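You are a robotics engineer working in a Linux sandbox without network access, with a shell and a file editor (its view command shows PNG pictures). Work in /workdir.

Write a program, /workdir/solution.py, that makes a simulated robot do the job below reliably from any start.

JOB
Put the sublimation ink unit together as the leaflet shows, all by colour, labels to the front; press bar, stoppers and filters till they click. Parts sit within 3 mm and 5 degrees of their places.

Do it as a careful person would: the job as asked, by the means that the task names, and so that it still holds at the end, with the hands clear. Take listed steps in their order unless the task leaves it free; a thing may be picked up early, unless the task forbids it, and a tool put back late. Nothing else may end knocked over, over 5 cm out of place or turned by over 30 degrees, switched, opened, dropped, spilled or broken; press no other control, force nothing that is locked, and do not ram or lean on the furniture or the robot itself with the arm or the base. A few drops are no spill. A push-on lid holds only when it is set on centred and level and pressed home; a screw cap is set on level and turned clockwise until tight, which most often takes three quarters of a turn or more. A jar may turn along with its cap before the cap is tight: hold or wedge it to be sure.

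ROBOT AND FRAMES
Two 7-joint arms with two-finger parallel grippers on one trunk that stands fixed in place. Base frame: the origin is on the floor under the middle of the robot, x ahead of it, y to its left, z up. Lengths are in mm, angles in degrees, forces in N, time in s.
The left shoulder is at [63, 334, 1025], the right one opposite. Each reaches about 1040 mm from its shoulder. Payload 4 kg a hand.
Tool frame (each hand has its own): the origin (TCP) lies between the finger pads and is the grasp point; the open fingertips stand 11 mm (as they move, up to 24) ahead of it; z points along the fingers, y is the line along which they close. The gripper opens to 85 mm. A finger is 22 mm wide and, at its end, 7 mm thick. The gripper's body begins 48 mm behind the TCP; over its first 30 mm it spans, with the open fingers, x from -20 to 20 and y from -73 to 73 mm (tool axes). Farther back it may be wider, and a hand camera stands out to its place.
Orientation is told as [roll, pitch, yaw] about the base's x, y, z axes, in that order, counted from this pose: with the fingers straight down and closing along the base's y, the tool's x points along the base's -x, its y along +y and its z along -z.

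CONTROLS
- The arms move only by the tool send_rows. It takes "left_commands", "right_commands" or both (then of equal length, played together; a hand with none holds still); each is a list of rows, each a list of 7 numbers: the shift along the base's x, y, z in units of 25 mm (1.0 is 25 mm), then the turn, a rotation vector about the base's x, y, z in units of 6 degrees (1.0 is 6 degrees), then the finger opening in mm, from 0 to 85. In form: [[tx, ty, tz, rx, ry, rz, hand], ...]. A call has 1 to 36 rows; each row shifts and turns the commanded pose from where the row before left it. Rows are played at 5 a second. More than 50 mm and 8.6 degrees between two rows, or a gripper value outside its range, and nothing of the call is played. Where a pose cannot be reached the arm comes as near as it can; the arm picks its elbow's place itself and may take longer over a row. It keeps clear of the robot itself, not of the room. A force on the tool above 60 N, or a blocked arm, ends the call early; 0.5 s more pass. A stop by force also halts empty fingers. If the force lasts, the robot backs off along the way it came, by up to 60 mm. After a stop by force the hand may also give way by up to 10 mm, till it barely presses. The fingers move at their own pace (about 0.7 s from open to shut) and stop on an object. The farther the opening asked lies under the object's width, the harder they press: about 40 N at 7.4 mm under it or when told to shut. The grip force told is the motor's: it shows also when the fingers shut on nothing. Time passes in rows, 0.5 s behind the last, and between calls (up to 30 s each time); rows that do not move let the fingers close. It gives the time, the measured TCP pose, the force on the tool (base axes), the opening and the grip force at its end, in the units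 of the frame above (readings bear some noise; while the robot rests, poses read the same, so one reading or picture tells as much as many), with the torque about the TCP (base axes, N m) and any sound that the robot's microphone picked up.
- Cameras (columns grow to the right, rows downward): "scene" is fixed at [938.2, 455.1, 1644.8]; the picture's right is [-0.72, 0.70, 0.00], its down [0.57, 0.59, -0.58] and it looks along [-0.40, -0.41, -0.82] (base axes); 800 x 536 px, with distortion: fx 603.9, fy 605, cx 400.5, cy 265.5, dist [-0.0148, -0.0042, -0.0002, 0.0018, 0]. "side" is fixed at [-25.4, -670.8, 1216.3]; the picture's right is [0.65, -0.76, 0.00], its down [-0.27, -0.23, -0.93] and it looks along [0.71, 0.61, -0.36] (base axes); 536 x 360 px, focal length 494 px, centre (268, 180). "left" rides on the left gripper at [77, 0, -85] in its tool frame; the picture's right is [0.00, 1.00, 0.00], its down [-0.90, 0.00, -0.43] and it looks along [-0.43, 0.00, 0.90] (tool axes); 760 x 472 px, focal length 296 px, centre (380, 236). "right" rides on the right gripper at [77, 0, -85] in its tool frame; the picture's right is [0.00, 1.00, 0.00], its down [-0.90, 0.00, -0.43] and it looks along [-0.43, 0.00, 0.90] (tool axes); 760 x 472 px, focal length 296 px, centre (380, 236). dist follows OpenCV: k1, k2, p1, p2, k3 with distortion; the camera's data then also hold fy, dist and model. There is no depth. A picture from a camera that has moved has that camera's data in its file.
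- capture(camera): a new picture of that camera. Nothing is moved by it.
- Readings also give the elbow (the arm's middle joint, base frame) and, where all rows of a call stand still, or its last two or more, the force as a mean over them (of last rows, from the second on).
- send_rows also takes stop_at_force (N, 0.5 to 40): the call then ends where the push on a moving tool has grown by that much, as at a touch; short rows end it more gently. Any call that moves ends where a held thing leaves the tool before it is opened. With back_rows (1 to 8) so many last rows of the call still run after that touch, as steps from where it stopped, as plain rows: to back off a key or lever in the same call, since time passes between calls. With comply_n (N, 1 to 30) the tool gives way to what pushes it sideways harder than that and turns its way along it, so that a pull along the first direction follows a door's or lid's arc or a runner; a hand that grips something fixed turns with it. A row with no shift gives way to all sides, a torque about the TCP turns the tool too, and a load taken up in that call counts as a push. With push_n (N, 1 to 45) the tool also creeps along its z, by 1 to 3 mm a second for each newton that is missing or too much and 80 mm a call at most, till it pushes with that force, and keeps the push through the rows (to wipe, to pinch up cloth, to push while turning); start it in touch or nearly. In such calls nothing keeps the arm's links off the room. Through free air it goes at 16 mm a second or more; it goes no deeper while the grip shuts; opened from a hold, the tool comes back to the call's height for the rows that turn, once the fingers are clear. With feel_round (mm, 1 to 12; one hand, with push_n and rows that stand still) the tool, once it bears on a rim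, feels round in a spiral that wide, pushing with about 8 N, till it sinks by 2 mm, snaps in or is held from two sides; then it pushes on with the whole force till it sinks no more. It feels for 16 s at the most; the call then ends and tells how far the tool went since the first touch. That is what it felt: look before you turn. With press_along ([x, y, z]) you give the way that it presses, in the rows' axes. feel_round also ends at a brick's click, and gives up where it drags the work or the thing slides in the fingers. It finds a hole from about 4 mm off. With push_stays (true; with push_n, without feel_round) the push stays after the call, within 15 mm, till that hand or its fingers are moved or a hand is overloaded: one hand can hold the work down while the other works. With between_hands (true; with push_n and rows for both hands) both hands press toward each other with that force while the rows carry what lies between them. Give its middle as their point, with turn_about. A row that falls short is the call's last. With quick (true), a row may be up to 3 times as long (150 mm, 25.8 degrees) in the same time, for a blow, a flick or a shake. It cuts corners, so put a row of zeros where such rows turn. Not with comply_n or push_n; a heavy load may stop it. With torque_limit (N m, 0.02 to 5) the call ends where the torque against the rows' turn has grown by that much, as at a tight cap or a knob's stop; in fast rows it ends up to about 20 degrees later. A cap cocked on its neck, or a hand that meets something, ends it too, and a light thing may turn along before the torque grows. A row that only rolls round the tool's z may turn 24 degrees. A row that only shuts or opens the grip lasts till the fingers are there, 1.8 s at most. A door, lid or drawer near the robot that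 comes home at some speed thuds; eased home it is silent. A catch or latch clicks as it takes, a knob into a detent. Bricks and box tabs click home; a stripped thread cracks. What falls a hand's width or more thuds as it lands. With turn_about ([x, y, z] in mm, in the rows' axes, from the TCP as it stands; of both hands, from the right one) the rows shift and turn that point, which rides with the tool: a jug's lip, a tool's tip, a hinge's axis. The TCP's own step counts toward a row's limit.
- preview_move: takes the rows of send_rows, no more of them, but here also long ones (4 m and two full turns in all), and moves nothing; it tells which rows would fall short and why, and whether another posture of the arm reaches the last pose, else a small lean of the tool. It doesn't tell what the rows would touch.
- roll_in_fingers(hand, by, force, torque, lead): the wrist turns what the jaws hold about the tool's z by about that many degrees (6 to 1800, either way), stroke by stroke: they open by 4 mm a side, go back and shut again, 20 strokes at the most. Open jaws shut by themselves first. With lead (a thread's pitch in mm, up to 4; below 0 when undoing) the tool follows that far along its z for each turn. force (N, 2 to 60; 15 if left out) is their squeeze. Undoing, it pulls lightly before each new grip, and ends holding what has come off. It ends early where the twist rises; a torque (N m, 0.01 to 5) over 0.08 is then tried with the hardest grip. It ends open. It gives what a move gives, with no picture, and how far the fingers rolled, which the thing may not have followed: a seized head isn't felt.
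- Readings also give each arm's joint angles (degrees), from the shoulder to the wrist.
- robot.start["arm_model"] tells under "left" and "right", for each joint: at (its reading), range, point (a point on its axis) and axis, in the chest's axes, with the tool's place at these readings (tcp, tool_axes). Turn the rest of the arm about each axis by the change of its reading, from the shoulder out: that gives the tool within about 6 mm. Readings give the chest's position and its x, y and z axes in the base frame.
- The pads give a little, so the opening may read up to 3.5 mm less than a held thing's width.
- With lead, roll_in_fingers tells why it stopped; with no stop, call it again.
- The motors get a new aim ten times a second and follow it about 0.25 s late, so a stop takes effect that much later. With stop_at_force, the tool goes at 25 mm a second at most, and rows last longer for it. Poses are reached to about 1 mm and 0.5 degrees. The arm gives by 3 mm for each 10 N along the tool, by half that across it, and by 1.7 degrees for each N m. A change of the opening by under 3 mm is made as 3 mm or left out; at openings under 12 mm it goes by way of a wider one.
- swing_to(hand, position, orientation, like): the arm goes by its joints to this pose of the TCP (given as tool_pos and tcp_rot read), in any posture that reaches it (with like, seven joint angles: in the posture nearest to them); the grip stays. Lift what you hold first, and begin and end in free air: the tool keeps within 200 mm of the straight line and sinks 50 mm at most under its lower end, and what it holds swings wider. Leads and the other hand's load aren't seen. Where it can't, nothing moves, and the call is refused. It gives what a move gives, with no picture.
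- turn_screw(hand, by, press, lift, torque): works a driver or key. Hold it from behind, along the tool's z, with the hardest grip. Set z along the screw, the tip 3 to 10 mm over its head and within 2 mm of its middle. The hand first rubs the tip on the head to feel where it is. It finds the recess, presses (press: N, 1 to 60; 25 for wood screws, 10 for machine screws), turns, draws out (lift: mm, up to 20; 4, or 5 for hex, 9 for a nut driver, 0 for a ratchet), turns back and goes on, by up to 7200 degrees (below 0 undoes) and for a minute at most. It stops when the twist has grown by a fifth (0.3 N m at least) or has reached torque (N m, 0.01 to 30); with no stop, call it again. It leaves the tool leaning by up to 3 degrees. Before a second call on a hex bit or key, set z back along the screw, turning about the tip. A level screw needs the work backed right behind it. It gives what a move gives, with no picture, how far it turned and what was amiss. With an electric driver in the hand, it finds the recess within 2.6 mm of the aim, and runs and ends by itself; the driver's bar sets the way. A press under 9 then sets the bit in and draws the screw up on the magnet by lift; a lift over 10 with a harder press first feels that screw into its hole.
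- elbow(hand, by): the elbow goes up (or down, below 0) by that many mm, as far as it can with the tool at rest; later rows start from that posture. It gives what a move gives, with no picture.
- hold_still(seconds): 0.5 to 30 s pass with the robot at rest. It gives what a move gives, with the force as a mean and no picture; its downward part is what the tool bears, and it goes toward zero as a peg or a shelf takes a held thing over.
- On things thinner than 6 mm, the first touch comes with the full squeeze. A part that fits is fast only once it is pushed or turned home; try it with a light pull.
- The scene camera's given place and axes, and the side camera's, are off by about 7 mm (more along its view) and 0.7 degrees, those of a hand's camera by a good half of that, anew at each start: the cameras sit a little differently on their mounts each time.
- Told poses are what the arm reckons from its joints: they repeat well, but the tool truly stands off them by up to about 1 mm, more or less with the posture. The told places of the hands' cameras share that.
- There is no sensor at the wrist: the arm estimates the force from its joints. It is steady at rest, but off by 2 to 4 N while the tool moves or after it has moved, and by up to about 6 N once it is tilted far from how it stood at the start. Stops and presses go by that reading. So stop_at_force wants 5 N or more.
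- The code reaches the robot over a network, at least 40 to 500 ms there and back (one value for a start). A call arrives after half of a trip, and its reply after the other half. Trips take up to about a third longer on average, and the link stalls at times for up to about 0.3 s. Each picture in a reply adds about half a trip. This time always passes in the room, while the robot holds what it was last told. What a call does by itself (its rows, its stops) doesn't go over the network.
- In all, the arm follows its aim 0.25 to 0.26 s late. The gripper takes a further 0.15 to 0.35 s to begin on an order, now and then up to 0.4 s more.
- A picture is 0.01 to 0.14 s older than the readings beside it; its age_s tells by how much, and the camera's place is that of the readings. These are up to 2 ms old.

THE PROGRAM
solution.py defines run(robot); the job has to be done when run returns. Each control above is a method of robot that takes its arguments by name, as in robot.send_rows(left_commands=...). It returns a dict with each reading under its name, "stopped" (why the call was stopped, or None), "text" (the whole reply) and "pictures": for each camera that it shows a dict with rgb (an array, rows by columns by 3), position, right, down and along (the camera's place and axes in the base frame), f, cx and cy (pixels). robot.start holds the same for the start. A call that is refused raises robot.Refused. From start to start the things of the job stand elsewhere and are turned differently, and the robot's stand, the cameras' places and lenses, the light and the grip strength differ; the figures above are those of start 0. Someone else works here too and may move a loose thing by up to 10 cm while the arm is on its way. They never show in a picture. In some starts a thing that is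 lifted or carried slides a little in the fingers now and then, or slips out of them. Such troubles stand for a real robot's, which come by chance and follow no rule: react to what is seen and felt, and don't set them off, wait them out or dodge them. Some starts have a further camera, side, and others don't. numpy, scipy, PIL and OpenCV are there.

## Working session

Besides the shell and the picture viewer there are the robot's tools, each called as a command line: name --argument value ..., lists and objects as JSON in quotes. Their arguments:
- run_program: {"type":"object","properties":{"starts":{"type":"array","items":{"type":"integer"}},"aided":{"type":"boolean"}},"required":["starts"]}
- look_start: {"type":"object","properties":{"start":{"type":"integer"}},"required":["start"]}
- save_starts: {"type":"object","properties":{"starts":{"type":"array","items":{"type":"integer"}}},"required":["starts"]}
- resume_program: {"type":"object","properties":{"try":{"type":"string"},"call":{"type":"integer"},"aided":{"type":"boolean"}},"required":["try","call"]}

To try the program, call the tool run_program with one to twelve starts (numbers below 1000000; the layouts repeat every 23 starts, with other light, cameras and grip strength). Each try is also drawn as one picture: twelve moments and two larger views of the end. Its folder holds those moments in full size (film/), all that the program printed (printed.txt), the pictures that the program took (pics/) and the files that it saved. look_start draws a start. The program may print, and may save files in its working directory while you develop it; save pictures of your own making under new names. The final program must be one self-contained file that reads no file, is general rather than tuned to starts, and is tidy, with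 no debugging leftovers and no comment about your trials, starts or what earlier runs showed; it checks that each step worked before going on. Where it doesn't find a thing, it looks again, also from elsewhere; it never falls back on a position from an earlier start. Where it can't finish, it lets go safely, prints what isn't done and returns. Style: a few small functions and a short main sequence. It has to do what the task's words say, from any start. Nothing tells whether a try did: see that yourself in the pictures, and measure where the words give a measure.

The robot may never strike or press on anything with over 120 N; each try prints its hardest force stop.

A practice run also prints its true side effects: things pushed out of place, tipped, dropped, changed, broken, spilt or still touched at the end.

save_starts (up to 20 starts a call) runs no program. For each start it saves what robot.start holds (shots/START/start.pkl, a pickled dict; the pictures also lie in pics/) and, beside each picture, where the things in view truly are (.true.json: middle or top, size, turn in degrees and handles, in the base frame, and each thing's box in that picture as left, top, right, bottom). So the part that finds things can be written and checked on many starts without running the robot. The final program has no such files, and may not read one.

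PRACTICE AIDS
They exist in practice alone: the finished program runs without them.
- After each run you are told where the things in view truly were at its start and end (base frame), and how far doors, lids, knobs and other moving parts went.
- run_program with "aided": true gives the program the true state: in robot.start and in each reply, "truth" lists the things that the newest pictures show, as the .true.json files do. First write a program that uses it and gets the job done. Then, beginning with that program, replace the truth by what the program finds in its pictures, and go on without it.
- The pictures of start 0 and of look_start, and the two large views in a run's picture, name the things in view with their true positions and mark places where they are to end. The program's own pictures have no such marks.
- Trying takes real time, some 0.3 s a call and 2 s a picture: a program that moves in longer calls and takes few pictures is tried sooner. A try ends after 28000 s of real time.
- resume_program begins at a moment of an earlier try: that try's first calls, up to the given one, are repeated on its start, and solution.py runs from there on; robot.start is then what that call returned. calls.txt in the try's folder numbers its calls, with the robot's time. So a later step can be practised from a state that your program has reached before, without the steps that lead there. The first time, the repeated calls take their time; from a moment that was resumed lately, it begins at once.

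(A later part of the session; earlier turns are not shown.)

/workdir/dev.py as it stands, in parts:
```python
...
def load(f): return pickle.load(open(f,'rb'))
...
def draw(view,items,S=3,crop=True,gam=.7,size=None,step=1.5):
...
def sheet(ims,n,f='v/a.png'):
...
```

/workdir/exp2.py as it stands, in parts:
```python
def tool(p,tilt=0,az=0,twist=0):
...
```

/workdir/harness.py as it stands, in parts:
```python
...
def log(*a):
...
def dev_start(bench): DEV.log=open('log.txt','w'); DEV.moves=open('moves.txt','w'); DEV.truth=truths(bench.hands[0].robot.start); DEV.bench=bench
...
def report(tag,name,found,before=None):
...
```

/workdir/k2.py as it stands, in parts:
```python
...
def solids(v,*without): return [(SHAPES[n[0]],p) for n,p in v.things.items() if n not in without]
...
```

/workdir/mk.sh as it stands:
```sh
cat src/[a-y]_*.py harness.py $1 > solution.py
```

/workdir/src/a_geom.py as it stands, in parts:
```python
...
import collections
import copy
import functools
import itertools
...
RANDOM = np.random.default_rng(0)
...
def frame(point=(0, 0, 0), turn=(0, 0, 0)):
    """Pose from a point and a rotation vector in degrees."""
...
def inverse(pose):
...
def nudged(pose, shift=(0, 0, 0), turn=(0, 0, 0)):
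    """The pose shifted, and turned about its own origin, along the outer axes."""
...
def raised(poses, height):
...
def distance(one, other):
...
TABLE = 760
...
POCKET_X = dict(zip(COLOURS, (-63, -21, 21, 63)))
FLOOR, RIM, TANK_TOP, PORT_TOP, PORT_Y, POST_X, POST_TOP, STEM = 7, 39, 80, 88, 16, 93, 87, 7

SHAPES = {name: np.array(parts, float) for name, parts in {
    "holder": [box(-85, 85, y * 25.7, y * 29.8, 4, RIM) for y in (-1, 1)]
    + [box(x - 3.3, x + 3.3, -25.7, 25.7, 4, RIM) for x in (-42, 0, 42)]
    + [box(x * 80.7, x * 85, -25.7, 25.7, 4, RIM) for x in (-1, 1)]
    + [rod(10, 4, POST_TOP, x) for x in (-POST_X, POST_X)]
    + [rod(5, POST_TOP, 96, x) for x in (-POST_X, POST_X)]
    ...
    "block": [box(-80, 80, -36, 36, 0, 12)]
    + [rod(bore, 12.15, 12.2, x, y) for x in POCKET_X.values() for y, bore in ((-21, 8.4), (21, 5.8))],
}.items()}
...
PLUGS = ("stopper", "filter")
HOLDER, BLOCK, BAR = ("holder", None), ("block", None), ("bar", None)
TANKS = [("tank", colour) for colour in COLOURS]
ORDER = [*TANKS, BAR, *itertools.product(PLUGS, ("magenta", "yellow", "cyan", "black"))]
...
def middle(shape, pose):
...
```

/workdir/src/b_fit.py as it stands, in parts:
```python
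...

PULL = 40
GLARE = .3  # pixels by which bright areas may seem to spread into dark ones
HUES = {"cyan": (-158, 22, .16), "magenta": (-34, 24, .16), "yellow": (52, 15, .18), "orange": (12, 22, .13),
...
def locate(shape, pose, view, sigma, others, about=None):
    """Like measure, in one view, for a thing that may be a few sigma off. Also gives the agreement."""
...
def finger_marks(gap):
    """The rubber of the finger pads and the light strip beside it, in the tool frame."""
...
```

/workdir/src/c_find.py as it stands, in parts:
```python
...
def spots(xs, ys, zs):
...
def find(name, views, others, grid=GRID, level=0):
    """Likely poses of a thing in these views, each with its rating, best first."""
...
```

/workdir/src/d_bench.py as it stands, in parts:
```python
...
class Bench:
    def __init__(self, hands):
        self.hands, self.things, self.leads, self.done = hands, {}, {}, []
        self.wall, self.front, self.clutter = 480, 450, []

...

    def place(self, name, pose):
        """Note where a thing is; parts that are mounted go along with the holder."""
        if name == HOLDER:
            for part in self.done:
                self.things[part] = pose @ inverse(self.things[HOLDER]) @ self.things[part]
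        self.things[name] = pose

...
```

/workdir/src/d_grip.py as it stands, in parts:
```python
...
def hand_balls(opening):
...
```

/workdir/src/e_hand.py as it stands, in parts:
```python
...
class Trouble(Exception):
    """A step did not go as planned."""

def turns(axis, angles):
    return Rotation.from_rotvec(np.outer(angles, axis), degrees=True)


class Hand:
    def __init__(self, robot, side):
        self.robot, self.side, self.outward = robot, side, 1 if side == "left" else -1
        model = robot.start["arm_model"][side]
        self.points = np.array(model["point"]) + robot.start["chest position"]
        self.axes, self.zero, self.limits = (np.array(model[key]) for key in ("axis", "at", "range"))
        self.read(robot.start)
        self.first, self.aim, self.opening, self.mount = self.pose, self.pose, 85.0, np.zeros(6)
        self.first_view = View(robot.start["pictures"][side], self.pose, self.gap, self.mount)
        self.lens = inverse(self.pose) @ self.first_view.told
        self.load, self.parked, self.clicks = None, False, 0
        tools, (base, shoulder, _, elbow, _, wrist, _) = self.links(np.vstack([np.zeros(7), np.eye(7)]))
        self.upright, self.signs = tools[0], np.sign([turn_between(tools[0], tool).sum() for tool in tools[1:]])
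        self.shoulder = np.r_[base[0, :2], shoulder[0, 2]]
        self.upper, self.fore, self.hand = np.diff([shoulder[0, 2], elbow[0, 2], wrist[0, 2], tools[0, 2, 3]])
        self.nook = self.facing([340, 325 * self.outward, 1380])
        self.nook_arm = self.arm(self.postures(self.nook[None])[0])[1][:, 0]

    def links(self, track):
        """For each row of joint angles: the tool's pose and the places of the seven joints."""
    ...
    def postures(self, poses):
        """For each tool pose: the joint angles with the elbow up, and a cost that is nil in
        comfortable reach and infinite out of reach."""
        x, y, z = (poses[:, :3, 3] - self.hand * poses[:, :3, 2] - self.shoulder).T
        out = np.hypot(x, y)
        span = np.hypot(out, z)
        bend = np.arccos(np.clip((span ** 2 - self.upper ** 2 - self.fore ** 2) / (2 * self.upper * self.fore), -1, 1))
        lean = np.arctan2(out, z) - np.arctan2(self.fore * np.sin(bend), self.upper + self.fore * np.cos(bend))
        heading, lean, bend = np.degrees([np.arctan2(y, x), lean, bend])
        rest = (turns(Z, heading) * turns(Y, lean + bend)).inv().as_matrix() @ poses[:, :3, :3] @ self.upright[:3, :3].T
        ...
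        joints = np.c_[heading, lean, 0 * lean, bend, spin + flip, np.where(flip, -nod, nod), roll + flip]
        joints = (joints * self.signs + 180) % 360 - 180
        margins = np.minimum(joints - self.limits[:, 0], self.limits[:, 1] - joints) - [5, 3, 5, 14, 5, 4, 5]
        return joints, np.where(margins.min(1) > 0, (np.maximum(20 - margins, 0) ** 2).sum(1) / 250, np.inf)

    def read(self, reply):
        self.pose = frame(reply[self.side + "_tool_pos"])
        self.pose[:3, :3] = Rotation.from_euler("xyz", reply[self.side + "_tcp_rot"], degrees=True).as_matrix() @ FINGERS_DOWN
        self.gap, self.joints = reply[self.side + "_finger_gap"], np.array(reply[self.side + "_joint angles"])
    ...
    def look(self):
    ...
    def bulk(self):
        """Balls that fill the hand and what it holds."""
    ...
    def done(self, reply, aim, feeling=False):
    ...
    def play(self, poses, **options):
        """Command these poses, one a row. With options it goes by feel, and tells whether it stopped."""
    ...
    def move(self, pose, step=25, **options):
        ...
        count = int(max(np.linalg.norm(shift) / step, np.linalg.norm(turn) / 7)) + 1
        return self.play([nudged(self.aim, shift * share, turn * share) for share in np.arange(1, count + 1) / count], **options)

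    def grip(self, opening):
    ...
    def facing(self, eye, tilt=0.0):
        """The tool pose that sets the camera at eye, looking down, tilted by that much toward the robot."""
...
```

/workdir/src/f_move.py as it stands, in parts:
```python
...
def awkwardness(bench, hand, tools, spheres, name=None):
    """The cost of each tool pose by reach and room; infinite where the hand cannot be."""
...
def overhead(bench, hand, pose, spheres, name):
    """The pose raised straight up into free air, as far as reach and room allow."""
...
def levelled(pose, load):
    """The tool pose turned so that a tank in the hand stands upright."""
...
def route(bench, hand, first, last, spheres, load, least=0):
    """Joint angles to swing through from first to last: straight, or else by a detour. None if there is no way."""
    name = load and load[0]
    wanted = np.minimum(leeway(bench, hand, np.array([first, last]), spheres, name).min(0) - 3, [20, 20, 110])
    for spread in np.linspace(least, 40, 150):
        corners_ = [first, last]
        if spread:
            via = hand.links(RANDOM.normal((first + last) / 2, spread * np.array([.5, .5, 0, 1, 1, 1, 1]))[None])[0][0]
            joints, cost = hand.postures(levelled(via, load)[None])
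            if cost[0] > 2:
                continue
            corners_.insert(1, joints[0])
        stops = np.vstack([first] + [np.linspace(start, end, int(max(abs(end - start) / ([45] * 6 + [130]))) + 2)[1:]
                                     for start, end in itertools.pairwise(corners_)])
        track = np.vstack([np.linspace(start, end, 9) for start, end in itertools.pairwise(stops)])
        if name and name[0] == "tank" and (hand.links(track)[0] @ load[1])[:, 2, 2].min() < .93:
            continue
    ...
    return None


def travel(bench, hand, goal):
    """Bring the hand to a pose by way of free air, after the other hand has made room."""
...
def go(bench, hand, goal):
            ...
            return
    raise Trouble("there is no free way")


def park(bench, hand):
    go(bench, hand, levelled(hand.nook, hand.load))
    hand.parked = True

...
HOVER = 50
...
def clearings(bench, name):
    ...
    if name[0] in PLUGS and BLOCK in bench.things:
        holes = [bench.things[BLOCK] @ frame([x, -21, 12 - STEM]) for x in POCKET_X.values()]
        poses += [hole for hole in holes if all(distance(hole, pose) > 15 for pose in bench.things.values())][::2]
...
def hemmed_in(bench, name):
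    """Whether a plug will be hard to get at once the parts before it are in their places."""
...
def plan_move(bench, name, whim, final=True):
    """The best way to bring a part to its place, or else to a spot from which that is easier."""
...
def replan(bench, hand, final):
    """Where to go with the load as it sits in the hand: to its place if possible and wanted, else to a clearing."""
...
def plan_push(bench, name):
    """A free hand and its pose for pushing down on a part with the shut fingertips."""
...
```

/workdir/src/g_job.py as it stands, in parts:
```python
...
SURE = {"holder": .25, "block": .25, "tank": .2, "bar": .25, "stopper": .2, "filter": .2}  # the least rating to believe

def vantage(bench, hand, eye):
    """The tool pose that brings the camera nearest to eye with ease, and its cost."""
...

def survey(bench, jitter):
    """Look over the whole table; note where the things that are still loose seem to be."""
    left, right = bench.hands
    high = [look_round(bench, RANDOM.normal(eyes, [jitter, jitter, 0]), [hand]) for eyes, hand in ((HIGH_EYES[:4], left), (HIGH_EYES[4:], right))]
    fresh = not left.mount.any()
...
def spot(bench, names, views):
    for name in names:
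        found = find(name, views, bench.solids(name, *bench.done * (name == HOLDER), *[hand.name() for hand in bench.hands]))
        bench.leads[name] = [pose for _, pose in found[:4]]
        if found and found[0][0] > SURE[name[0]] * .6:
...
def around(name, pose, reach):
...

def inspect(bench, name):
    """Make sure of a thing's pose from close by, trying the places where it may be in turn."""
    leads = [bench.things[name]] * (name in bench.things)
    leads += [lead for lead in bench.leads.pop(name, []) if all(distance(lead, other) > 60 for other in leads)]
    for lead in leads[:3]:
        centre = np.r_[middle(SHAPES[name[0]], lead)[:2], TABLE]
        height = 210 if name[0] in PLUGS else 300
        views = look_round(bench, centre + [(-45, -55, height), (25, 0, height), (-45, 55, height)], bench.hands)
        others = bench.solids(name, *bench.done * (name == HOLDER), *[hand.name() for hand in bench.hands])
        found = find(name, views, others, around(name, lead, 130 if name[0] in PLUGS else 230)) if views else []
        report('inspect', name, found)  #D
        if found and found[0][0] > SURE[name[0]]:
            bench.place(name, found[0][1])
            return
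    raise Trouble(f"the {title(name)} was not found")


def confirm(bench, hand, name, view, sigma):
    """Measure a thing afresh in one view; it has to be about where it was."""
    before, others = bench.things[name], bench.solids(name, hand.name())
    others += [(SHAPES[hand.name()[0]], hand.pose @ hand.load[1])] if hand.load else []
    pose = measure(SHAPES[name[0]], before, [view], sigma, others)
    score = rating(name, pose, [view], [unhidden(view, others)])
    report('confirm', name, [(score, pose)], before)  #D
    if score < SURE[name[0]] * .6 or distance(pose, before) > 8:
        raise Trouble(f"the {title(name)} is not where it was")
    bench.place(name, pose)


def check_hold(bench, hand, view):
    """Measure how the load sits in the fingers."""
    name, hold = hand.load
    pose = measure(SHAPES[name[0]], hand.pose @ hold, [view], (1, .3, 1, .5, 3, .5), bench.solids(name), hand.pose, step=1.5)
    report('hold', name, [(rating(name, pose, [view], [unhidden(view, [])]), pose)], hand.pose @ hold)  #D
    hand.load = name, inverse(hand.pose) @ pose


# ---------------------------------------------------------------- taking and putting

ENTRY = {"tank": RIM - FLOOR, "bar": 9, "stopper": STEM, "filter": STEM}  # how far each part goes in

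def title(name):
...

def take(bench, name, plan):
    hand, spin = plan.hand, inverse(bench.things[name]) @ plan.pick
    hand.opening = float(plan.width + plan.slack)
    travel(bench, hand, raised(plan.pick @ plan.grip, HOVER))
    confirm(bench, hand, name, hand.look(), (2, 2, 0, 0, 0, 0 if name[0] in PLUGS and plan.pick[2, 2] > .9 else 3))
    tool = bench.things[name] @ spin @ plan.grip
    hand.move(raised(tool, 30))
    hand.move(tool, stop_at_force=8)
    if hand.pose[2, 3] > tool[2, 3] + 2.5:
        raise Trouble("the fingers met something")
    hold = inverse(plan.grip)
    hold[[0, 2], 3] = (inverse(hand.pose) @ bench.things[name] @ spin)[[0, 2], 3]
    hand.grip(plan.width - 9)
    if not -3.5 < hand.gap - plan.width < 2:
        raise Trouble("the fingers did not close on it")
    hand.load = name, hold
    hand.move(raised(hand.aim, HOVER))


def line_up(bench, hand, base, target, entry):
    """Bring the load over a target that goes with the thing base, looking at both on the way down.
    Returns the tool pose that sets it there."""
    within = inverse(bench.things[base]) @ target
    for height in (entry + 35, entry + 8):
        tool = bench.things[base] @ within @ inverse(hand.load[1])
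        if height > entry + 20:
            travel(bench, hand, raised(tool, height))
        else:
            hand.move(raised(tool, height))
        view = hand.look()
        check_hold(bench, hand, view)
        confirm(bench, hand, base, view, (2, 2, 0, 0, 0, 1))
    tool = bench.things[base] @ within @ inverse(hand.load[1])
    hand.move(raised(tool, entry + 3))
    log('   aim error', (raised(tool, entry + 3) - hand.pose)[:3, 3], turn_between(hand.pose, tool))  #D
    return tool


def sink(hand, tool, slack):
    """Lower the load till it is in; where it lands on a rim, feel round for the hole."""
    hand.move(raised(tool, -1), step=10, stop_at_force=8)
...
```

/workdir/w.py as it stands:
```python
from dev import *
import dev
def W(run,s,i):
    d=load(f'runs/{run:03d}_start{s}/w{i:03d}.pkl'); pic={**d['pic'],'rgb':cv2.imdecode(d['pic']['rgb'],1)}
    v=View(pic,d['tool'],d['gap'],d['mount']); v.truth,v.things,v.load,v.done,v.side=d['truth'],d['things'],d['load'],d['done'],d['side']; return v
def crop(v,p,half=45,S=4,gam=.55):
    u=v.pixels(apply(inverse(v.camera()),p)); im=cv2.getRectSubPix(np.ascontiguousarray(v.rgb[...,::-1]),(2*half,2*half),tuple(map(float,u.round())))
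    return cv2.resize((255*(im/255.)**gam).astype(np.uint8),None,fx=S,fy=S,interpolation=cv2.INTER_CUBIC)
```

```bash
cd /workdir; export OMP_NUM_THREADS=1 OPENBLAS_NUM_THREADS=1; cat > k4.py <<'E'
from k2 import *
ims=[]
for s,i in ((2,55),(2,128),(1,93),(1,101),(2,69),(2,117),(2,151),(2,262)):
    v=W(16,s,i); n=v.load[0]; p0=v.tool@v.load[1]
    p,a=locate(SHAPES[n[0]],p0,v,(1,.8,1,.5,3,.5),solids(v,n),v.tool)
    for q in (p0,p):
        im=draw(v,[(SHAPES[n[0]],q),(finger_marks(v.gap),v.tool)],3,size=(340,300),step=2); cv2.putText(im,f'{s}:{i}',(2,12),0,.5,(0,255,255),1); ims.append(im)
sheet(ims,4)
E
python k4.py
```

```text
(no output)
```

View /workdir/v/a.png

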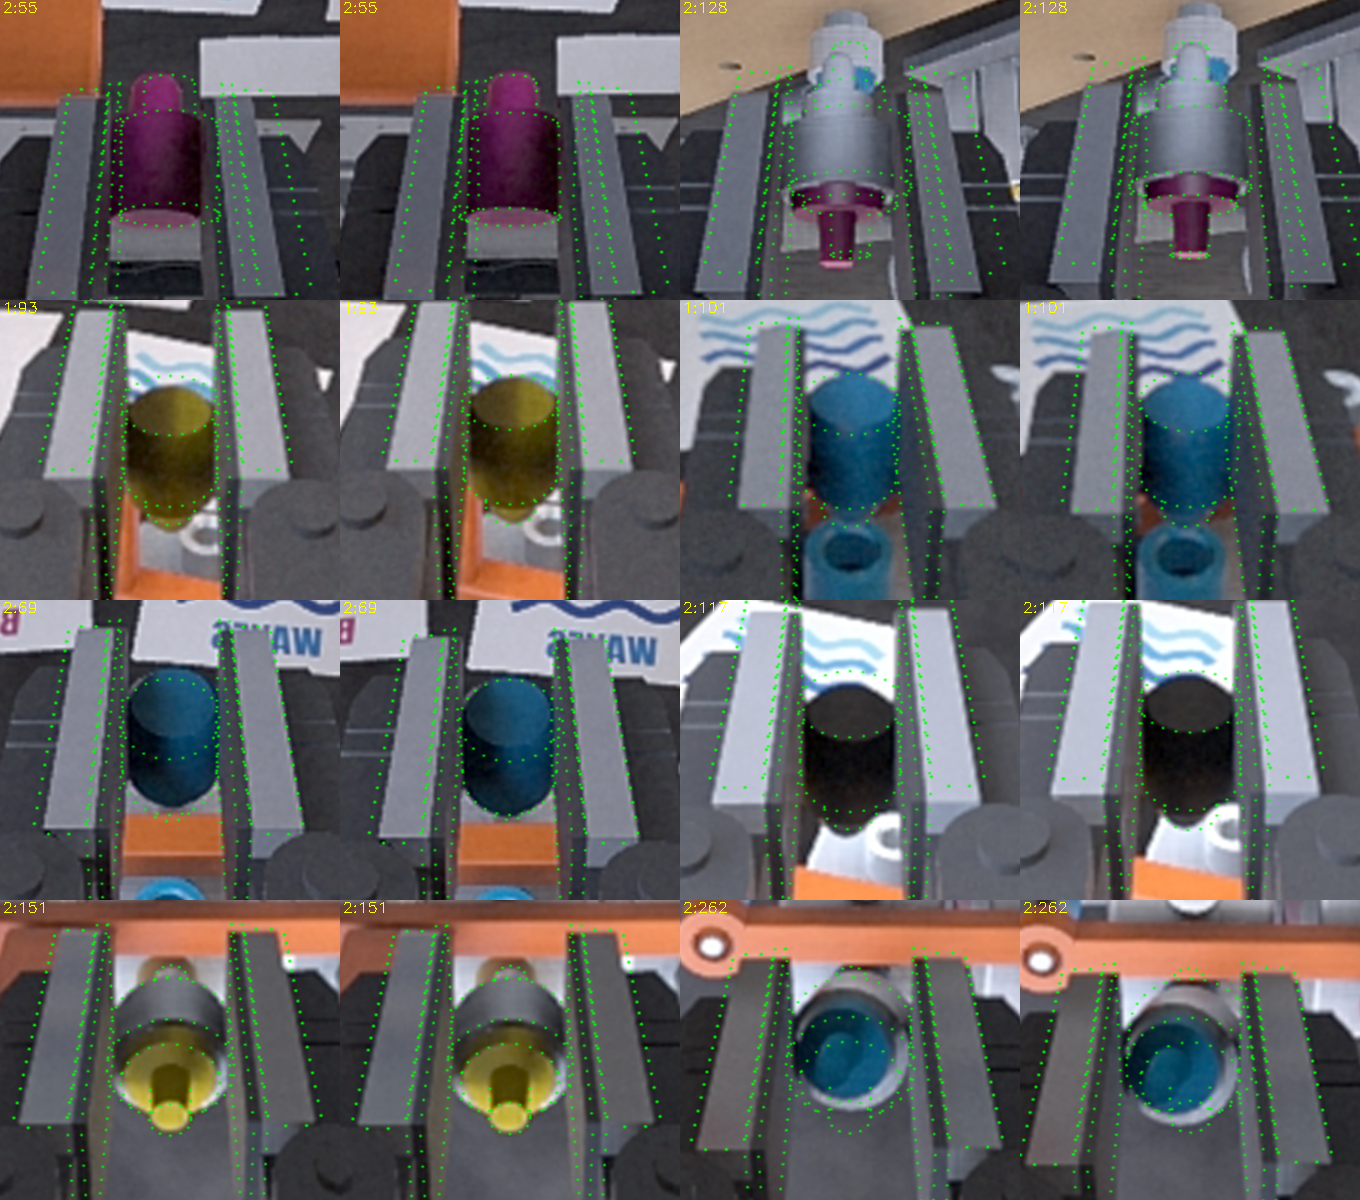

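```bash
cd /workdir; python - <<'E'
import re,numpy as np,glob
D=[]
for f in glob.glob('runs/016_*/moves.txt'):
    for l in open(f):
        m=re.search(r'aim-p \[(.*?)\] F \[(.*?)\]',l); d=np.array(m[1].split(),float); F=np.array(m[2].split(),float)
        if F[2]<4: D.append((np.linalg.norm(d),l))
D.sort(reverse=True); print(len(D),np.percentile([d for d,_ in D],[50,90,99]))
for d,l in D[:8]: print(l[:200],end='')
E
grep -h -o "{.*" runs/016_*/moves.txt | sed -E 's/[0-9.]+/N/g' | sort | uniq -c | sort -rn | head -20
```

```text
2435 [0.53851648 0.87749644 1.29847444]
w30 l t 311.0 p [691.9 183.8 917.9] aim-p [-2.9  4.7  4.7] F [ 1.1 -0.1 -0.3] gap 85.3 ff 0.1 q [13, 54, 0, 45, 0, 81, 77] 
w29 l t 308.6 p [691.9 184.  888.8] aim-p [-2.9  4.5  3.8] F [ 0.3 -1.4  0.4] gap 55.1 ff 0.0 q [13, 54, 0, 49, 0, 77, 77] 
w119 l t 1291.9 p [655.1 100.2 870.8] aim-p [-0.1 -0.5 -2.9] F [ 0.1 -1.   1.3] gap 13.9 ff 27.0 q [48, 73, 2, 102, -62, -93, 4] 
w187 l t 2062.1 p [706.5 145.6 886.5] aim-p [ 0.3 -0.1 -2.4] F [2.3 0.5 3.7] gap 16.5 ff 21.8 q [16, 58, 1, 43, -2, 78, -135] 
w72 l t 608.0 p [668.   91.8 886. ] aim-p [-0.1  0.2 -2.1] F [-0.4  0.7  3.1] gap 14.5 ff 24.7 q [21, 55, -1, 49, 0, 76, -6] 
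w21 l t 227.5 p [691.2 231.2 886.1] aim-p [-0.7  0.5 -1.8] F [-0.3  0.  -1.8] gap 49.9 ff 26.6 q [9, 53, -1, 53, 1, 74, 81] 
w57 r t 601.7 p [656.8 187.5 924.2] aim-p [0.  1.5 1.1] F [-2.  -0.5  0.3] gap 19.1 ff 0.1 q [51, 57, 0, 48, 33, 54, 115] 
w136 l t 1528.5 p [710.9 192.9 886.5] aim-p [-0.  -0.4 -1.7] F [0.7 1.5 2.3] gap 16.5 ff 25.0 q [11, 56, -2, 45, 2, 78, 150] 
     11 {'heard': 'snap'}
      6 {'stopped': "stopped in row N (left hand): the force on the tool changed by as much as was asked; the commanded pose now lies on the row's line, as far along as the tool got", 'stopped in row N (left hand)': "the force on the tool changed by as much as was asked; the commanded pose now lies on the row's line, as far along as the tool got"}
      4 {'stopped': "stopped in row N (right hand): the force on the tool changed by as much as was asked; the commanded pose now lies on the row's line, as far along as the tool got", 'stopped in row N (right hand)': "the force on the tool changed by as much as was asked; the commanded pose now lies on the row's line, as far along as the tool got"}
      1 {'the left tool went since the first touch': [-N, -N, N]}
      1 {'stopped': 'stopped in row N (right hand): it sank and bears again, or is held from two sides; the commanded pose is now the measured one', 'the right tool went since the first touch': [N, -N, -N], 'stopped in row N (right hand)': 'it sank and bears again, or is held from two sides; the commanded pose is now the measured one'}
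      1 {'stopped': 'stopped in row N (right hand): it sank and bears again, or is held from two sides; the commanded pose is now the measured one', 'the right tool went since the first touch': [-N, N, -N], 'stopped in row N (right hand)': 'it sank and bears again, or is held from two sides; the commanded pose is now the measured one'}
      1 {'stopped': 'stopped in row N (left hand): it sank and bears again, or is held from two sides; the commanded pose is now the measured one', 'the left tool went since the first touch': [N, N, -N], 'stopped in row N (left hand)': 'it sank and bears again, or is held from two sides; the commanded pose is now the measured one'}
      1 {'stopped': 'stopped in row N (left hand): it sank and bears again, or is held from two sides; the commanded pose is now the measured one', 'the left tool went since the first touch': [-N, N, -N], 'stopped in row N (left hand)': 'it sank and bears again, or is held from two sides; the commanded pose is now the measured one'}
```

```bash
cd /workdir; grep -E "^w(28|29) " runs/016_start2/moves.txt | cut -c1-220; grep -n -i "feel" runs/016_start2/calls.txt | cut -c1-300; grep -E "^w(147) " runs/016_start2/moves.txt | cut -c1-200 | head -8;  grep -E "^w(119) " runs/016_start2/moves.txt | cut -c1-200 | head -16
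```

```text
w28 l t 280.8 p [690.3 188.5 885.5] aim-p [-0.3  0.7 -1.3] F [ 0.6  0.7 -0.4] gap 49.9 ff 25.4 q [13, 54, 2, 51, -1, 75, 78] 
w29 l t 282.7 p [691.1 188.7 880.6] aim-p [-0.5 -0.3  0.1] F [-0.9  0.8 -1.2] gap 49.9 ff 25.1 q [13, 54, 2, 51, -1, 74, 78] 
w29 l t 284.3 p [690.5 189.2 872.4] aim-p [0. 0. 0.] F [ 0.2  0.  -0.2] gap 49.9 ff 25.6 q [13, 54, 1, 52, -1, 74, 78] {'stopped': "stopped in row 2 (left hand): the force on the tool changed by as much as was asked; the
w29 l t 303.7 p [689.  188.5 842.6] aim-p [ 1.5  0.7 29.8] F [-9.4  7.9  7.8] gap 49.9 ff 25.3 q [13, 57, 0, 52, 0, 72, 76] {'the left tool went since the first touch': [-1.5, -0.6, 0.3]}
w29 l t 304.7 p [689.2 188.4 842.5] aim-p [-0.2  0.1  0.1] F [-8.6  8.   7.5] gap 49.9 ff 25.4 q [13, 57, 0, 52, 0, 72, 76] 
w29 l t 307.2 p [689.1 188.3 842.6] aim-p [-0.1  0.2  0. ] F [-0.2  0.7 -0.7] gap 55.1 ff 0.0 q [13, 57, 0, 52, 0, 71, 76] 
w29 l t 308.6 p [691.9 184.  888.8] aim-p [-2.9  4.5  3.8] F [ 0.3 -1.4  0.4] gap 55.1 ff 0.0 q [13, 54, 0, 49, 0, 77, 77] 
w147 r t 1685.1 p [563.7  78.1 808. ] aim-p [-0.2 -0.1  0.3] F [-1.4  1.2  1.4] gap 16.5 ff 22.4 q [56, 64, 2, 54, 37, 73, 64] 
w147 r t 1686.5 p [564.   78.5 807.5] aim-p [0. 0. 0.] F [-2.1  0.9  2. ] gap 16.5 ff 22.7 q [56, 64, 2, 54, 37, 73, 64] {'stopped': "stopped in row 2 (right hand): the force on the tool changed by as
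w147 r t 1692.8 p [559.6  81.3 800.1] aim-p [0. 0. 0.] F [-0.7  0.7  2.3] gap 16.5 ff 22.5 q [57, 66, 2, 53, 37, 74, 63] {'stopped': 'stopped in row 2 (right hand): it sank and bears again, or is held
w147 r t 1693.8 p [559.7  81.4 800.1] aim-p [-0.1 -0.1  0. ] F [-0.8  0.7  2.3] gap 16.5 ff 22.8 q [57, 66, 2, 53, 37, 74, 63] 
w147 r t 1695.4 p [559.7  81.4 800.1] aim-p [-0.1 -0.1  0. ] F [-0.8  0.9  1.4] gap 28.4 ff 0.1 q [57, 66, 2, 53, 37, 74, 63] 
w147 r t 1696.8 p [559.6  81.  849.7] aim-p [0.  0.3 0.4] F [-2.6  0.2  0. ] gap 28.4 ff 0.1 q [57, 62, 2, 52, 37, 78, 66] 
w147 r t 1698.5 p [559.9  81.3 939.9] aim-p [-0.3  0.   0.2] F [-2.   1.3  0.9] gap 28.4 ff 0.0 q [57, 57, 1, 46, 36, 87, 72] 
w147 r t 1701.4 p [ 522.7 -186.2 1175.2] aim-p [ 0.5  0.4 -0.7] F [-0.7  0.9  1.3] gap 28.4 ff 0.1 q [29, 17, 1, 66, 18, 89, 36] 
w119 l t 1289.5 p [655.1 100.2 880.9] aim-p [-0.1 -0.5  0.5] F [ 0.2 -0.6 -2.4] gap 14.5 ff 27.1 q [48, 71, 3, 103, -62, -91, 4] 
w119 l t 1290.7 p [655.  100.1 871.8] aim-p [-0.  -0.4 -1.4] F [ 1.  -1.3 -1.5] gap 14.5 ff 27.5 q [47, 73, 2, 102, -62, -92, 4] 
w119 l t 1291.9 p [655.1 100.2 870.8] aim-p [-0.1 -0.5 -2.9] F [ 0.1 -1.   1.3] gap 13.9 ff 27.0 q [48, 73, 2, 102, -62, -93, 4] 
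w119 l t 1293.2 p [655.3 100.2 870.3] aim-p [-0.3 -0.5 -4.9] F [-1.  -0.7  4.2] gap 13.9 ff 27.3 q [48, 73, 2, 102, -62, -93, 4] 
w119 l t 1294.4 p [655.7 100.2 869.6] aim-p [-0.7 -0.5 -6.7] F [-1.7 -0.5  7. ] gap 13.9 ff 26.9 q [48, 74, 2, 101, -62, -93, 3] 
w119 l t 1295.6 p [655.7 100.2 869.3] aim-p [-0.7 -0.5 -8.9] F [-0.8 -1.1  9.6] gap 13.9 ff 27.4 q [48, 74, 2, 101, -62, -93, 3] 
w119 l t 1296.8 p [655.9 100.1 869.3] aim-p [ -0.9  -0.4 -11.4] F [-1.1 -0.8 11.9] gap 13.9 ff 27.2 q [48, 74, 2, 101, -62, -93, 3] 
w119 l t 1298.0 p [656.3 100.4 867.9] aim-p [ -1.3  -0.7 -12.5] F [-0.3  0.  14.7] gap 13.9 ff 26.8 q [48, 74, 2, 100, -62, -94, 3] {'heard': 'snap'}
w119 l t 1299.1 p [656.4 100.8 867.9] aim-p [-0.1 -0.4  0. ] F [ 1.6 -2.4 -1. ] gap 13.9 ff 27.3 q [48, 74, 3, 101, -62, -94, 3] 
w119 l t 1300.1 p [656.4 101.  867.9] aim-p [ 0.  -0.2  0. ] F [ 1.6 -2.7 -1. ] gap 13.9 ff 27.0 q [48, 74, 3, 101, -62, -94, 3] 
w119 l t 1302.5 p [656.4 100.9 868. ] aim-p [ 0.  -0.1 -0.1] F [ 3.  -1.1 -4.5] gap 18.8 ff 0.1 q [48, 74, 3, 101, -62, -94, 3] 
w119 l t 1303.8 p [656.1 101.1 918. ] aim-p [ 0.3 -0.3 -0.1] F [ 1.1 -0.9 -4.8] gap 18.8 ff 0.0 q [48, 68, 3, 105, -62, -92, 5] 
```

```bash
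cd /workdir; export OMP_NUM_THREADS=1 OPENBLAS_NUM_THREADS=1; python - <<'E'
def sub(f,*pairs):
    s=open(f).read()
    for a,b in zip(pairs[::2],pairs[1::2]):
        assert s.count(a)==1,(f,a,s.count(a)); s=s.replace(a,b)
    open(f,'w').write(s)
sub('src/b_fit.py',"PULL = 40\n","","/ PULL)","/ 40)")
sub('src/e_hand.py',
'''        joints = (joints * self.signs + 180) % 360 - 180
        margins = np.minimum(joints - self.limits[:, 0], self.limits[:, 1] - joints) - [5, 3, 5, 14, 5, 4, 5]
        return joints, np.where(margins.min(1) > 0, (np.maximum(20 - margins, 0) ** 2).sum(1) / 250, np.inf)
''','''        joints = (joints * self.signs + 180) % 360 - 180
        return joints, self.strain(joints)

    def strain(self, joints):
        margins = np.minimum(joints - self.limits[:, 0], self.limits[:, 1] - joints) - [5, 3, 5, 14, 5, 4, 5]
        return np.where(margins.min(-1) > 0, (np.maximum(20 - margins, 0) ** 2).sum(-1) / 250, np.inf)
''',
"self.facing([340, 325 * self.outward, 1380])","self.facing([340, 325 * self.outward, 1330])",
'''        return self.play([nudged(self.aim, shift * share, turn * share) for share in np.arange(1, count + 1) / count], **options)
''','''        stopped = self.play([nudged(self.aim, shift * share, turn * share) for share in np.arange(1, count + 1) / count], **options)
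        if distance(self.pose, self.aim) > 12:
            raise Trouble("the arm fell short")
        return stopped
''')
sub('src/f_move.py',
'''            via = hand.links(RANDOM.normal((first + last) / 2, spread * np.array([.5, .5, 0, 1, 1, 1, 1]))[None])[0][0]
            joints, cost = hand.postures(levelled(via, load)[None])
            if cost[0] > 2:
                continue
            corners_.insert(1, joints[0])
''','''            via = (first + last) / 2 + spread * RANDOM.normal([0, -.3, 0, 0, 0, 0, 0], [.5, .25, 0, .5, .7, .7, 1])
            tool = levelled(hand.links(via[None])[0][0], load)
            via = hand.postures(tool[None])[0][0] if upright else via
            if hand.strain(via) > 2 or tool[2, 3] > 1400:
                continue
            corners_.insert(1, via)
''',
"    name = load and load[0]\n","    name = load and load[0]\n    upright = name in TANKS\n",
'''if name and name[0] == "tank" and (hand''','''if upright and (hand''',
'''    go(bench, hand, levelled(hand.nook, hand.load))
''','''    poses = np.array([levelled(nudged(hand.nook, Z * rise, Z * yaw), hand.load) for rise in (0, -50, -100) for yaw in (0, 45, -45, 90, -90, 180)])
    go(bench, hand, poses[(hand.postures(poses)[1] + np.arange(len(poses)) / 5).argmin()])
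''',
"frame([x, -21, 12 - STEM]) for x","frame([x, BORE_Y[name[0]], 12 - STEM]) for x")
sub('src/a_geom.py',
'''for y, bore in ((-21, 8.4), (21, 5.8))]''','''for y, bore in zip(BORE_Y.values(), (8.4, 5.8))]''',
'''FLOOR, RIM,''','''BORE_Y = {"stopper": -21, "filter": 21}
FLOOR, RIM,''')
s=open('src/g_job.py').read()
a=s.index("def vantage"); b=s.index("def survey")
s=s[:a]+'''def vantage(bench, hand, eye, focus):
    """The tool pose that brings the camera nearest to eye with ease, and its cost."""
    shifts = spots([0, -40, -80], [0, -40, 40, -80, 80], [0, 30, 60, 100, 150])
    poses = np.array([hand.facing(eye + shift, np.clip((eye[0] + shift[0] - focus) / 8, 0, 15)) for shift in shifts])
    costs = awkwardness(bench, hand, poses, hand_balls(85)) * 2 + np.linalg.norm(shifts, axis=1) / 30
    return poses[costs.argmin()], costs.min()


def look_round(bench, eyes, hands, focus=600):
    """Views from these places, all by the one of the hands that suits them best; focus is the x of interest."""
    hands = [hand for hand in hands if not hand.load] or [hand for hand in bench.hands if not hand.load]
    stops = {hand: [vantage(bench, hand, eye, focus) for eye in eyes] for hand in hands}
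    hand = min(hands, key=lambda hand: sum(min(cost, 50) for _, cost in stops[hand]) - hand.outward * (eyes[:, 1].mean() - 40) / 50)
    views = []
    for index, (pose, cost) in enumerate(stops[hand]):
        hand.opening = 40.0 if index % 2 and not hand.mount.any() else 85.0
        if cost < 20:
            with contextlib.suppress(NoWay):
                travel(bench, hand, pose)
                views.append(hand.look())
    return views


def look_at(bench, name, pose):
    """Views of a thing from close by and from different sides."""
    centre = middle(SHAPES[name[0]], pose)
    eyes = [(20, -115, 190), (-100, 0, 190), (20, 115, 190)] if name[0] in PLUGS else [(-45, -55, 260), (25, 0, 260), (-45, 55, 260)]
    return look_round(bench, RANDOM.normal(centre + eyes, [8, 8, 0]), bench.hands, centre[0])


'''+s[b:]
s=s.replace('''def survey(bench, jitter):
    """Look over the whole table; note where the things that are still loose seem to be."""
    left, right = bench.hands
''','''def survey(bench, troubles):
    """Look over the whole table; note where the things that are still loose seem to be."""
    (left, right), jitter = bench.hands, 25 * bool(troubles)
''')
s=s.replace("bench.solids(name, *bench.done * (name == HOLDER), *[hand.name() for hand in bench.hands]))\n        bench.leads","bench.others(name))\n        bench.leads")
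a=s.index("def inspect"); b=s.index("# ---------------------------------------------------------------- taking")
s=s[:a]+'''def inspect(bench, name):
    """Make sure of a thing's pose from close by, trying the places where it may be in turn."""
    leads = [bench.things[name]] * (name in bench.things)
    leads += [lead for lead in bench.leads.pop(name, []) if all(distance(lead, other) > 60 for other in leads)]
    for lead in leads[:3]:
        views = look_at(bench, name, raised(lead, TABLE - lead[2, 3]))
        found = find(name, views, bench.others(name), around(name, lead, 130 if name[0] in PLUGS else 230)) if views else []
        report('inspect', name, found)  #D
        if found and found[0][0] > SURE[name[0]]:
            bench.place(name, found[0][1])
            return
    raise Trouble(f"the {title(name)} was not found")


def sighting(bench, name, pose, view):
    """The thing's pose as found in one view, or None if it is not about at this pose."""
    spin = 0 if name[0] in PLUGS and pose[2, 2] > .9 else 2
    found, score = locate(SHAPES[name[0]], pose, view, (2, 2, 1.2, 0, 0, spin), bench.others(name) + bench.loads())
    report('sighting', name, [(score, found)], pose)  #D
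    return found if score > (.25 if name == ("stopper", "black") else .35) else None


def confirm(bench, hand, name, view):
    """A thing's pose as this hand sees it; it has to be about where it was. The arm's own error
    shows as a change of height, which counts for this hand only."""
    pose = sighting(bench, name, bench.things[name], view)
    if pose is None:
        raise Trouble(f"the {title(name)} is not where it was")
    bench.place(name, raised(pose, bench.things[name][2, 3] - pose[2, 3]))
    return pose


def in_place(bench, name, views):
    """Whether one of the views shows the part in its place."""
    seat = bench.seat(name)
    poses = (sighting(bench, name, seat, view) for view in views)
    return any(pose is not None and distance(pose, seat) < 4.5 for pose in poses)


def check_hold(bench, hand, view):
    """Measure how the load sits in the fingers. A plug is too small to tell its distance."""
    name, hold = hand.load
    sigma = (1.8, 1, .7, .5, 3, .5) if name[0] in PLUGS else (2.5, 1, 2.5, .5, 3, .5)
    pose, score = locate(SHAPES[name[0]], hand.pose @ hold, view, sigma, bench.others(name), hand.pose @ frame(turn=Y * -38))
    report('hold', name, [(score, pose)], hand.pose @ hold)  #D
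    hand.load = name, inverse(hand.pose) @ pose


'''+s[b:]
a=s.index("def take(")
s=s[:a]+'''def take(bench, name, plan):
    hand, spin = plan.hand, inverse(bench.things[name]) @ plan.pick
    hand.opening = float(plan.width + plan.slack)
    travel(bench, hand, raised(plan.pick @ plan.grip, HOVER))
    pick = confirm(bench, hand, name, hand.look()) @ spin
    tool = pick @ plan.grip
    hand.move(raised(tool, 30))
    for _ in range(2):
        if hand.pose[2, 3] > tool[2, 3] + 2.5:
            hand.move(tool, stop_at_force=8)
    if hand.pose[2, 3] > tool[2, 3] + 3.5:
        raise Trouble("the fingers met something")
    hold = inverse(plan.grip)
    hold[[0, 2], 3] = (inverse(hand.pose) @ pick)[[0, 2], 3]
    hand.grip(plan.width - 9)
    if not -3.5 < hand.gap - plan.width < 2:
        raise Trouble("the fingers did not close on it")
    hand.load = name, hold
    hand.move(raised(hand.aim, HOVER))


def line_up(bench, hand, base, target, entry):
    """Bring the load over a target that goes with the thing base, looking at both on the way down.
    Returns the tool pose that sets it there."""
    within = inverse(bench.things[base]) @ target
    travel(bench, hand, raised(target @ inverse(hand.load[1]), entry + (66 if hand.name() in TANKS else 35)))
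    for height in (entry + 8, entry + 3):
        view = hand.look()
        check_hold(bench, hand, view)
        tool = confirm(bench, hand, base, view) @ within @ inverse(hand.load[1])
        hand.move(raised(tool, height))
    return tool


def sink(hand, tool, slack):
    """Lower the load till it is in; where it lands on a rim, feel round for the hole."""
    for _ in range(2):
        hand.move(raised(tool, -1), step=10, stop_at_force=8)
        log('   sunk to %.1f' % (hand.pose[2, 3] - tool[2, 3]), hand.force)  #D
        if hand.pose[2, 3] < tool[2, 3] + slack:
            return
    found = hand.play([hand.aim] * 2, push_n=12, feel_round=5, press_along=[0, 0, -1])
    log('   felt to %.1f' % (hand.pose[2, 3] - tool[2, 3]), (hand.pose - tool)[:2, 3], found)  #D
    hand.aim = hand.pose
    if hand.pose[2, 3] > tool[2, 3] + slack + 4 * ("sank" in (found or "")):
        raise Trouble("it did not go in")


def press(hand, force, give):
    """Press straight down, a little harder each time, till it clicks. Gives up at that force, or
    when the tool has sunk by more than give."""
    start, clicks = hand.pose[2, 3], hand.clicks
    for _ in range(20):
        hand.play([raised(hand.aim, -2.5)] * 2)
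        log('   press z %.1f aim %.1f' % (hand.pose[2, 3] - start, hand.aim[2, 3] - start), hand.force, hand.reply.get('heard'))  #D
        if hand.clicks > clicks or hand.force[2] > force or hand.pose[2, 3] < start - give:
            break
    hand.move(hand.pose)


def let_go(hand, slack):
    hand.move(hand.pose)
    hand.load = None
    hand.grip(max(hand.gap + slack, 13))
    hand.move(raised(hand.aim, HOVER))


def push_home(bench, name):
    """Press on a part from above with the shut fingertips; tells whether it clicked."""
    hand, tool = plan_push(bench, name)
    hand.opening, clicks = 0.0, hand.clicks
    travel(bench, hand, raised(tool, 30))
    hand.move(raised(tool, -8), step=5, stop_at_force=8)
    log('   push', hand.side, 'tilt %.0f touch %.1f' % (np.degrees(np.arccos(-tool[2, 2])), hand.pose[2, 3] - tool[2, 3]))  #D
    if hand.clicks == clicks and hand.reply["stopped"]:
        press(hand, 45, 6)
    hand.move(raised(hand.aim, 30))
    return hand.clicks > clicks


def put(bench, name, plan):
    """Bring the load to its place and press it home."""
    hand, kind = plan.hand, name[0]
    early = plan.target[2, 3] - bench.seat(name)[2, 3]
    tool = line_up(bench, hand, ("tank", name[1]) if kind in PLUGS else HOLDER, plan.target, ENTRY[kind] - early)
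    clicks = hand.clicks
    sink(hand, tool, 4 if kind == "tank" else ENTRY[kind] - 2)
    if kind != "tank" and hand.clicks == clicks:
        press(hand, 35, 2.5 + np.clip(hand.pose[2, 3] - tool[2, 3], 1, 4))
    let_go(hand, 5)
    bench.things[name] = bench.seat(name)
    clicked = kind != "tank" and hand.clicks > clicks
    if not (clicked or in_place(bench, name, [hand.look()]) or in_place(bench, name, look_at(bench, name, bench.seat(name)))):
        raise Trouble("it is not in its place")
    bench.done.append(name)
    if kind != "tank" and not clicked:
        bench.unclicked.append(name)


def set_down(bench, name, plan):
    """Leave the load on the table or in the block, to take it up again another way."""
    hand = plan.hand
    if name[0] in PLUGS and plan.target[2, 2] > .9:
        within = inverse(bench.things[BLOCK]) @ plan.target
        sink(hand, line_up(bench, hand, BLOCK, plan.target, STEM), 3)
        plan = plan._replace(target=bench.things[BLOCK] @ within)
    else:
        tool = plan.target @ inverse(hand.load[1])
        travel(bench, hand, raised(tool, 25))
        hand.move(raised(tool, -2), step=10, stop_at_force=6)
    let_go(hand, 12)
    bench.things[name] = plan.target


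def shift(bench, name, troubles, final):
    """One move of a part: to its place, or to a spot on the way there."""
    holding = [hand for hand in bench.hands if hand.load]
    plan = replan(bench, holding[0], final and troubles % 2) if holding else plan_move(bench, name, troubles, final)
    log(title(name), 'plan', plan.hand.side, 'cost %.1f' % plan.cost, plan.width, plan.slack, 'lean %.0f tilt %.0f' % tuple(np.degrees(np.arccos(-(p @ plan.grip)[2, 2])) for p in (np.eye(4), plan.target)), 'final' if plan.final else plan.target[:3, 3], 't %.0f' % max(h.reply['clock'] for h in bench.hands))  #D
    if not holding:
        take(bench, name, plan)
    (put if plan.final else set_down)(bench, name, plan)


def back_off(bench, name):
    """Rise out of trouble. What was in hand may now lie under it."""
    for hand in bench.hands:
        if not hand.parked:
            bench.leads.setdefault(name, []).append(hand.pose)
            hand.move(hand.pose)
            if not hand.load:
                hand.grip(hand.gap + 6)
            hand.move(overhead(bench, hand, hand.aim, hand.bulk(), None))


def install(bench, name, final, troubles):
    """Bring a part to its place, or if not final, only to an open spot."""
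    if troubles:
        back_off(bench, name)
        if troubles % 2 == 0 or bench.loads():
            survey(bench, troubles)
    if not bench.loads():
        inspect(bench, name)
    for _ in range(5):
        shift(bench, name, troubles, final)
        if name in bench.done or not final:
            return
    raise Trouble("it could not be turned the right way")


def make_click(bench, name, troubles):
    if troubles:
        back_off(bench, name)
    if not push_home(bench, name):
        raise Trouble("it did not click")
    bench.unclicked.remove(name)


def persist(step, bench, *arguments, tries=7):
    """Try a step till it goes without trouble; tells whether it did."""
    for troubles in range(tries):
        try:
            step(bench, *arguments, troubles)
            return True
        except (Trouble, bench.hands[0].robot.Refused) as trouble:
            print(f"{title(arguments[0]) if arguments else step.__name__}: {trouble}")
            log('TROUBLE', title(arguments[0]) if arguments else '', trouble)  #D
    return False


def assemble(bench):
    for name in ORDER[5:]:
        if name in bench.things and hemmed_in(bench, name):
            persist(install, bench, name, False, tries=3)
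    for name in ORDER:
        if not persist(install, bench, name, True, tries=5):  #D
            return  #D
        if name in bench.unclicked:
            persist(make_click, bench, name, tries=3)


def withdraw(bench, troubles):
    """Set down what is still in hand and move both hands clear."""
    for hand in bench.hands:
        if hand.load:
            set_down(bench, hand.name(), replan(bench, hand, False))
    for hand in bench.hands:
        park(bench, hand)


def run(robot):
    bench = Bench([Hand(robot, side) for side in ("left", "right")])
    dev_start(bench)  #D
    if persist(survey, bench, tries=3):
        assemble(bench)
    views = look_at(bench, HOLDER, raised(bench.things[HOLDER], 40))  #D
    missing = [name for name in ORDER if name not in bench.done or name in bench.unclicked or not in_place(bench, name, views)]  #D
    persist(withdraw, bench, tries=3)
    print("Not done: " + ", ".join(map(title, missing)) if missing else "The unit is assembled.")


'''
open('src/g_job.py','w').write(s)
sub('src/a_geom.py',"import copy\n","import contextlib\nimport copy\n")
sub('src/e_hand.py','''def turns(axis''','''class NoWay(Trouble):
    """The arm cannot get there."""


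def turns(axis''')
sub('src/f_move.py','''raise Trouble("there is no free way")''','''raise NoWay("there is no free way")''')
sub('src/d_bench.py',"self.hands, self.things, self.leads, self.done = hands, {}, {}, []","self.hands, self.things, self.leads, self.done, self.unclicked = hands, {}, {}, [], []",
'''    def place(self''','''    def others(self, name):
        """What stands on the table and may hide this thing."""
        return self.solids(name, *[hand.name() for hand in self.hands])

    def loads(self):
        return [(SHAPES[hand.name()[0]], hand.pose @ hand.load[1]) for hand in self.hands if hand.load]

    def place(self''')
E
grep -n "others(" src/*.py; sh mk.sh; python -c "import solution"
```

```text
src/d_bench.py:14:    def others(self, name):
src/g_job.py:64:        found = find(name, views, bench.others(name))
src/g_job.py:82:        found = find(name, views, bench.others(name), around(name, lead, 130 if name[0] in PLUGS else 230)) if views else []
src/g_job.py:93:    found, score = locate(SHAPES[name[0]], pose, view, (2, 2, 1.2, 0, 0, spin), bench.others(name) + bench.loads())
src/g_job.py:119:    pose, score = locate(SHAPES[name[0]], hand.pose @ hold, view, sigma, bench.others(name), hand.pose @ frame(turn=Y * -38))
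```

```bash
cd /workdir; export OMP_NUM_THREADS=1 OPENBLAS_NUM_THREADS=1; cat > ed.py <<'E'
def sub(f,*pairs):
    s=open(f).read()
    for a,b in zip(pairs[::2],pairs[1::2]):
        assert s.count(a)==1,(f,a,s.count(a)); s=s.replace(a,b)
    open(f,'w').write(s)
E
python - <<'E'
from ed import sub
sub('src/d_bench.py','''    def others(self, name):
        """What stands on the table and may hide this thing."""
        return self.solids(name, *[''','''    def others(self, *names):
        """What else stands on the table."""
        return self.solids(*names, *[''')
sub('src/g_job.py',"found = find(name, views, bench.others(name))","found = find(name, views, bench.others(name, *bench.done * (name == HOLDER)))",
'''        if not persist(install, bench, name, True, tries=5):  #D
            return  #D
        if name in bench.unclicked:
            persist(make_click, bench, name, tries=3)
''','''        if not persist(install, bench, name, True, tries=5):
            return
        if name in bench.unclicked:
            persist(make_click, bench, name, tries=3)
    persist(review, bench, tries=2)


def review(bench, troubles):
    """Look the finished unit over; only the parts that are seen in their places count as done."""
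    views = look_at(bench, HOLDER, bench.things[HOLDER])
    bench.done = [name for name in bench.done if in_place(bench, name, views)]
''',
'''    views = look_at(bench, HOLDER, raised(bench.things[HOLDER], 40))  #D
    missing = [name for name in ORDER if name not in bench.done or name in bench.unclicked or not in_place(bench, name, views)]  #D
    persist(withdraw, bench, tries=3)
''','''    persist(withdraw, bench, tries=3)
    missing = [name for name in ORDER if name not in bench.done or name in bench.unclicked]
''')
E
sh mk.sh; python -c "import solution"; python -m pyflakes solution.py 2>&1 | head
```

```text
python3.13: No module named pyflakes
```

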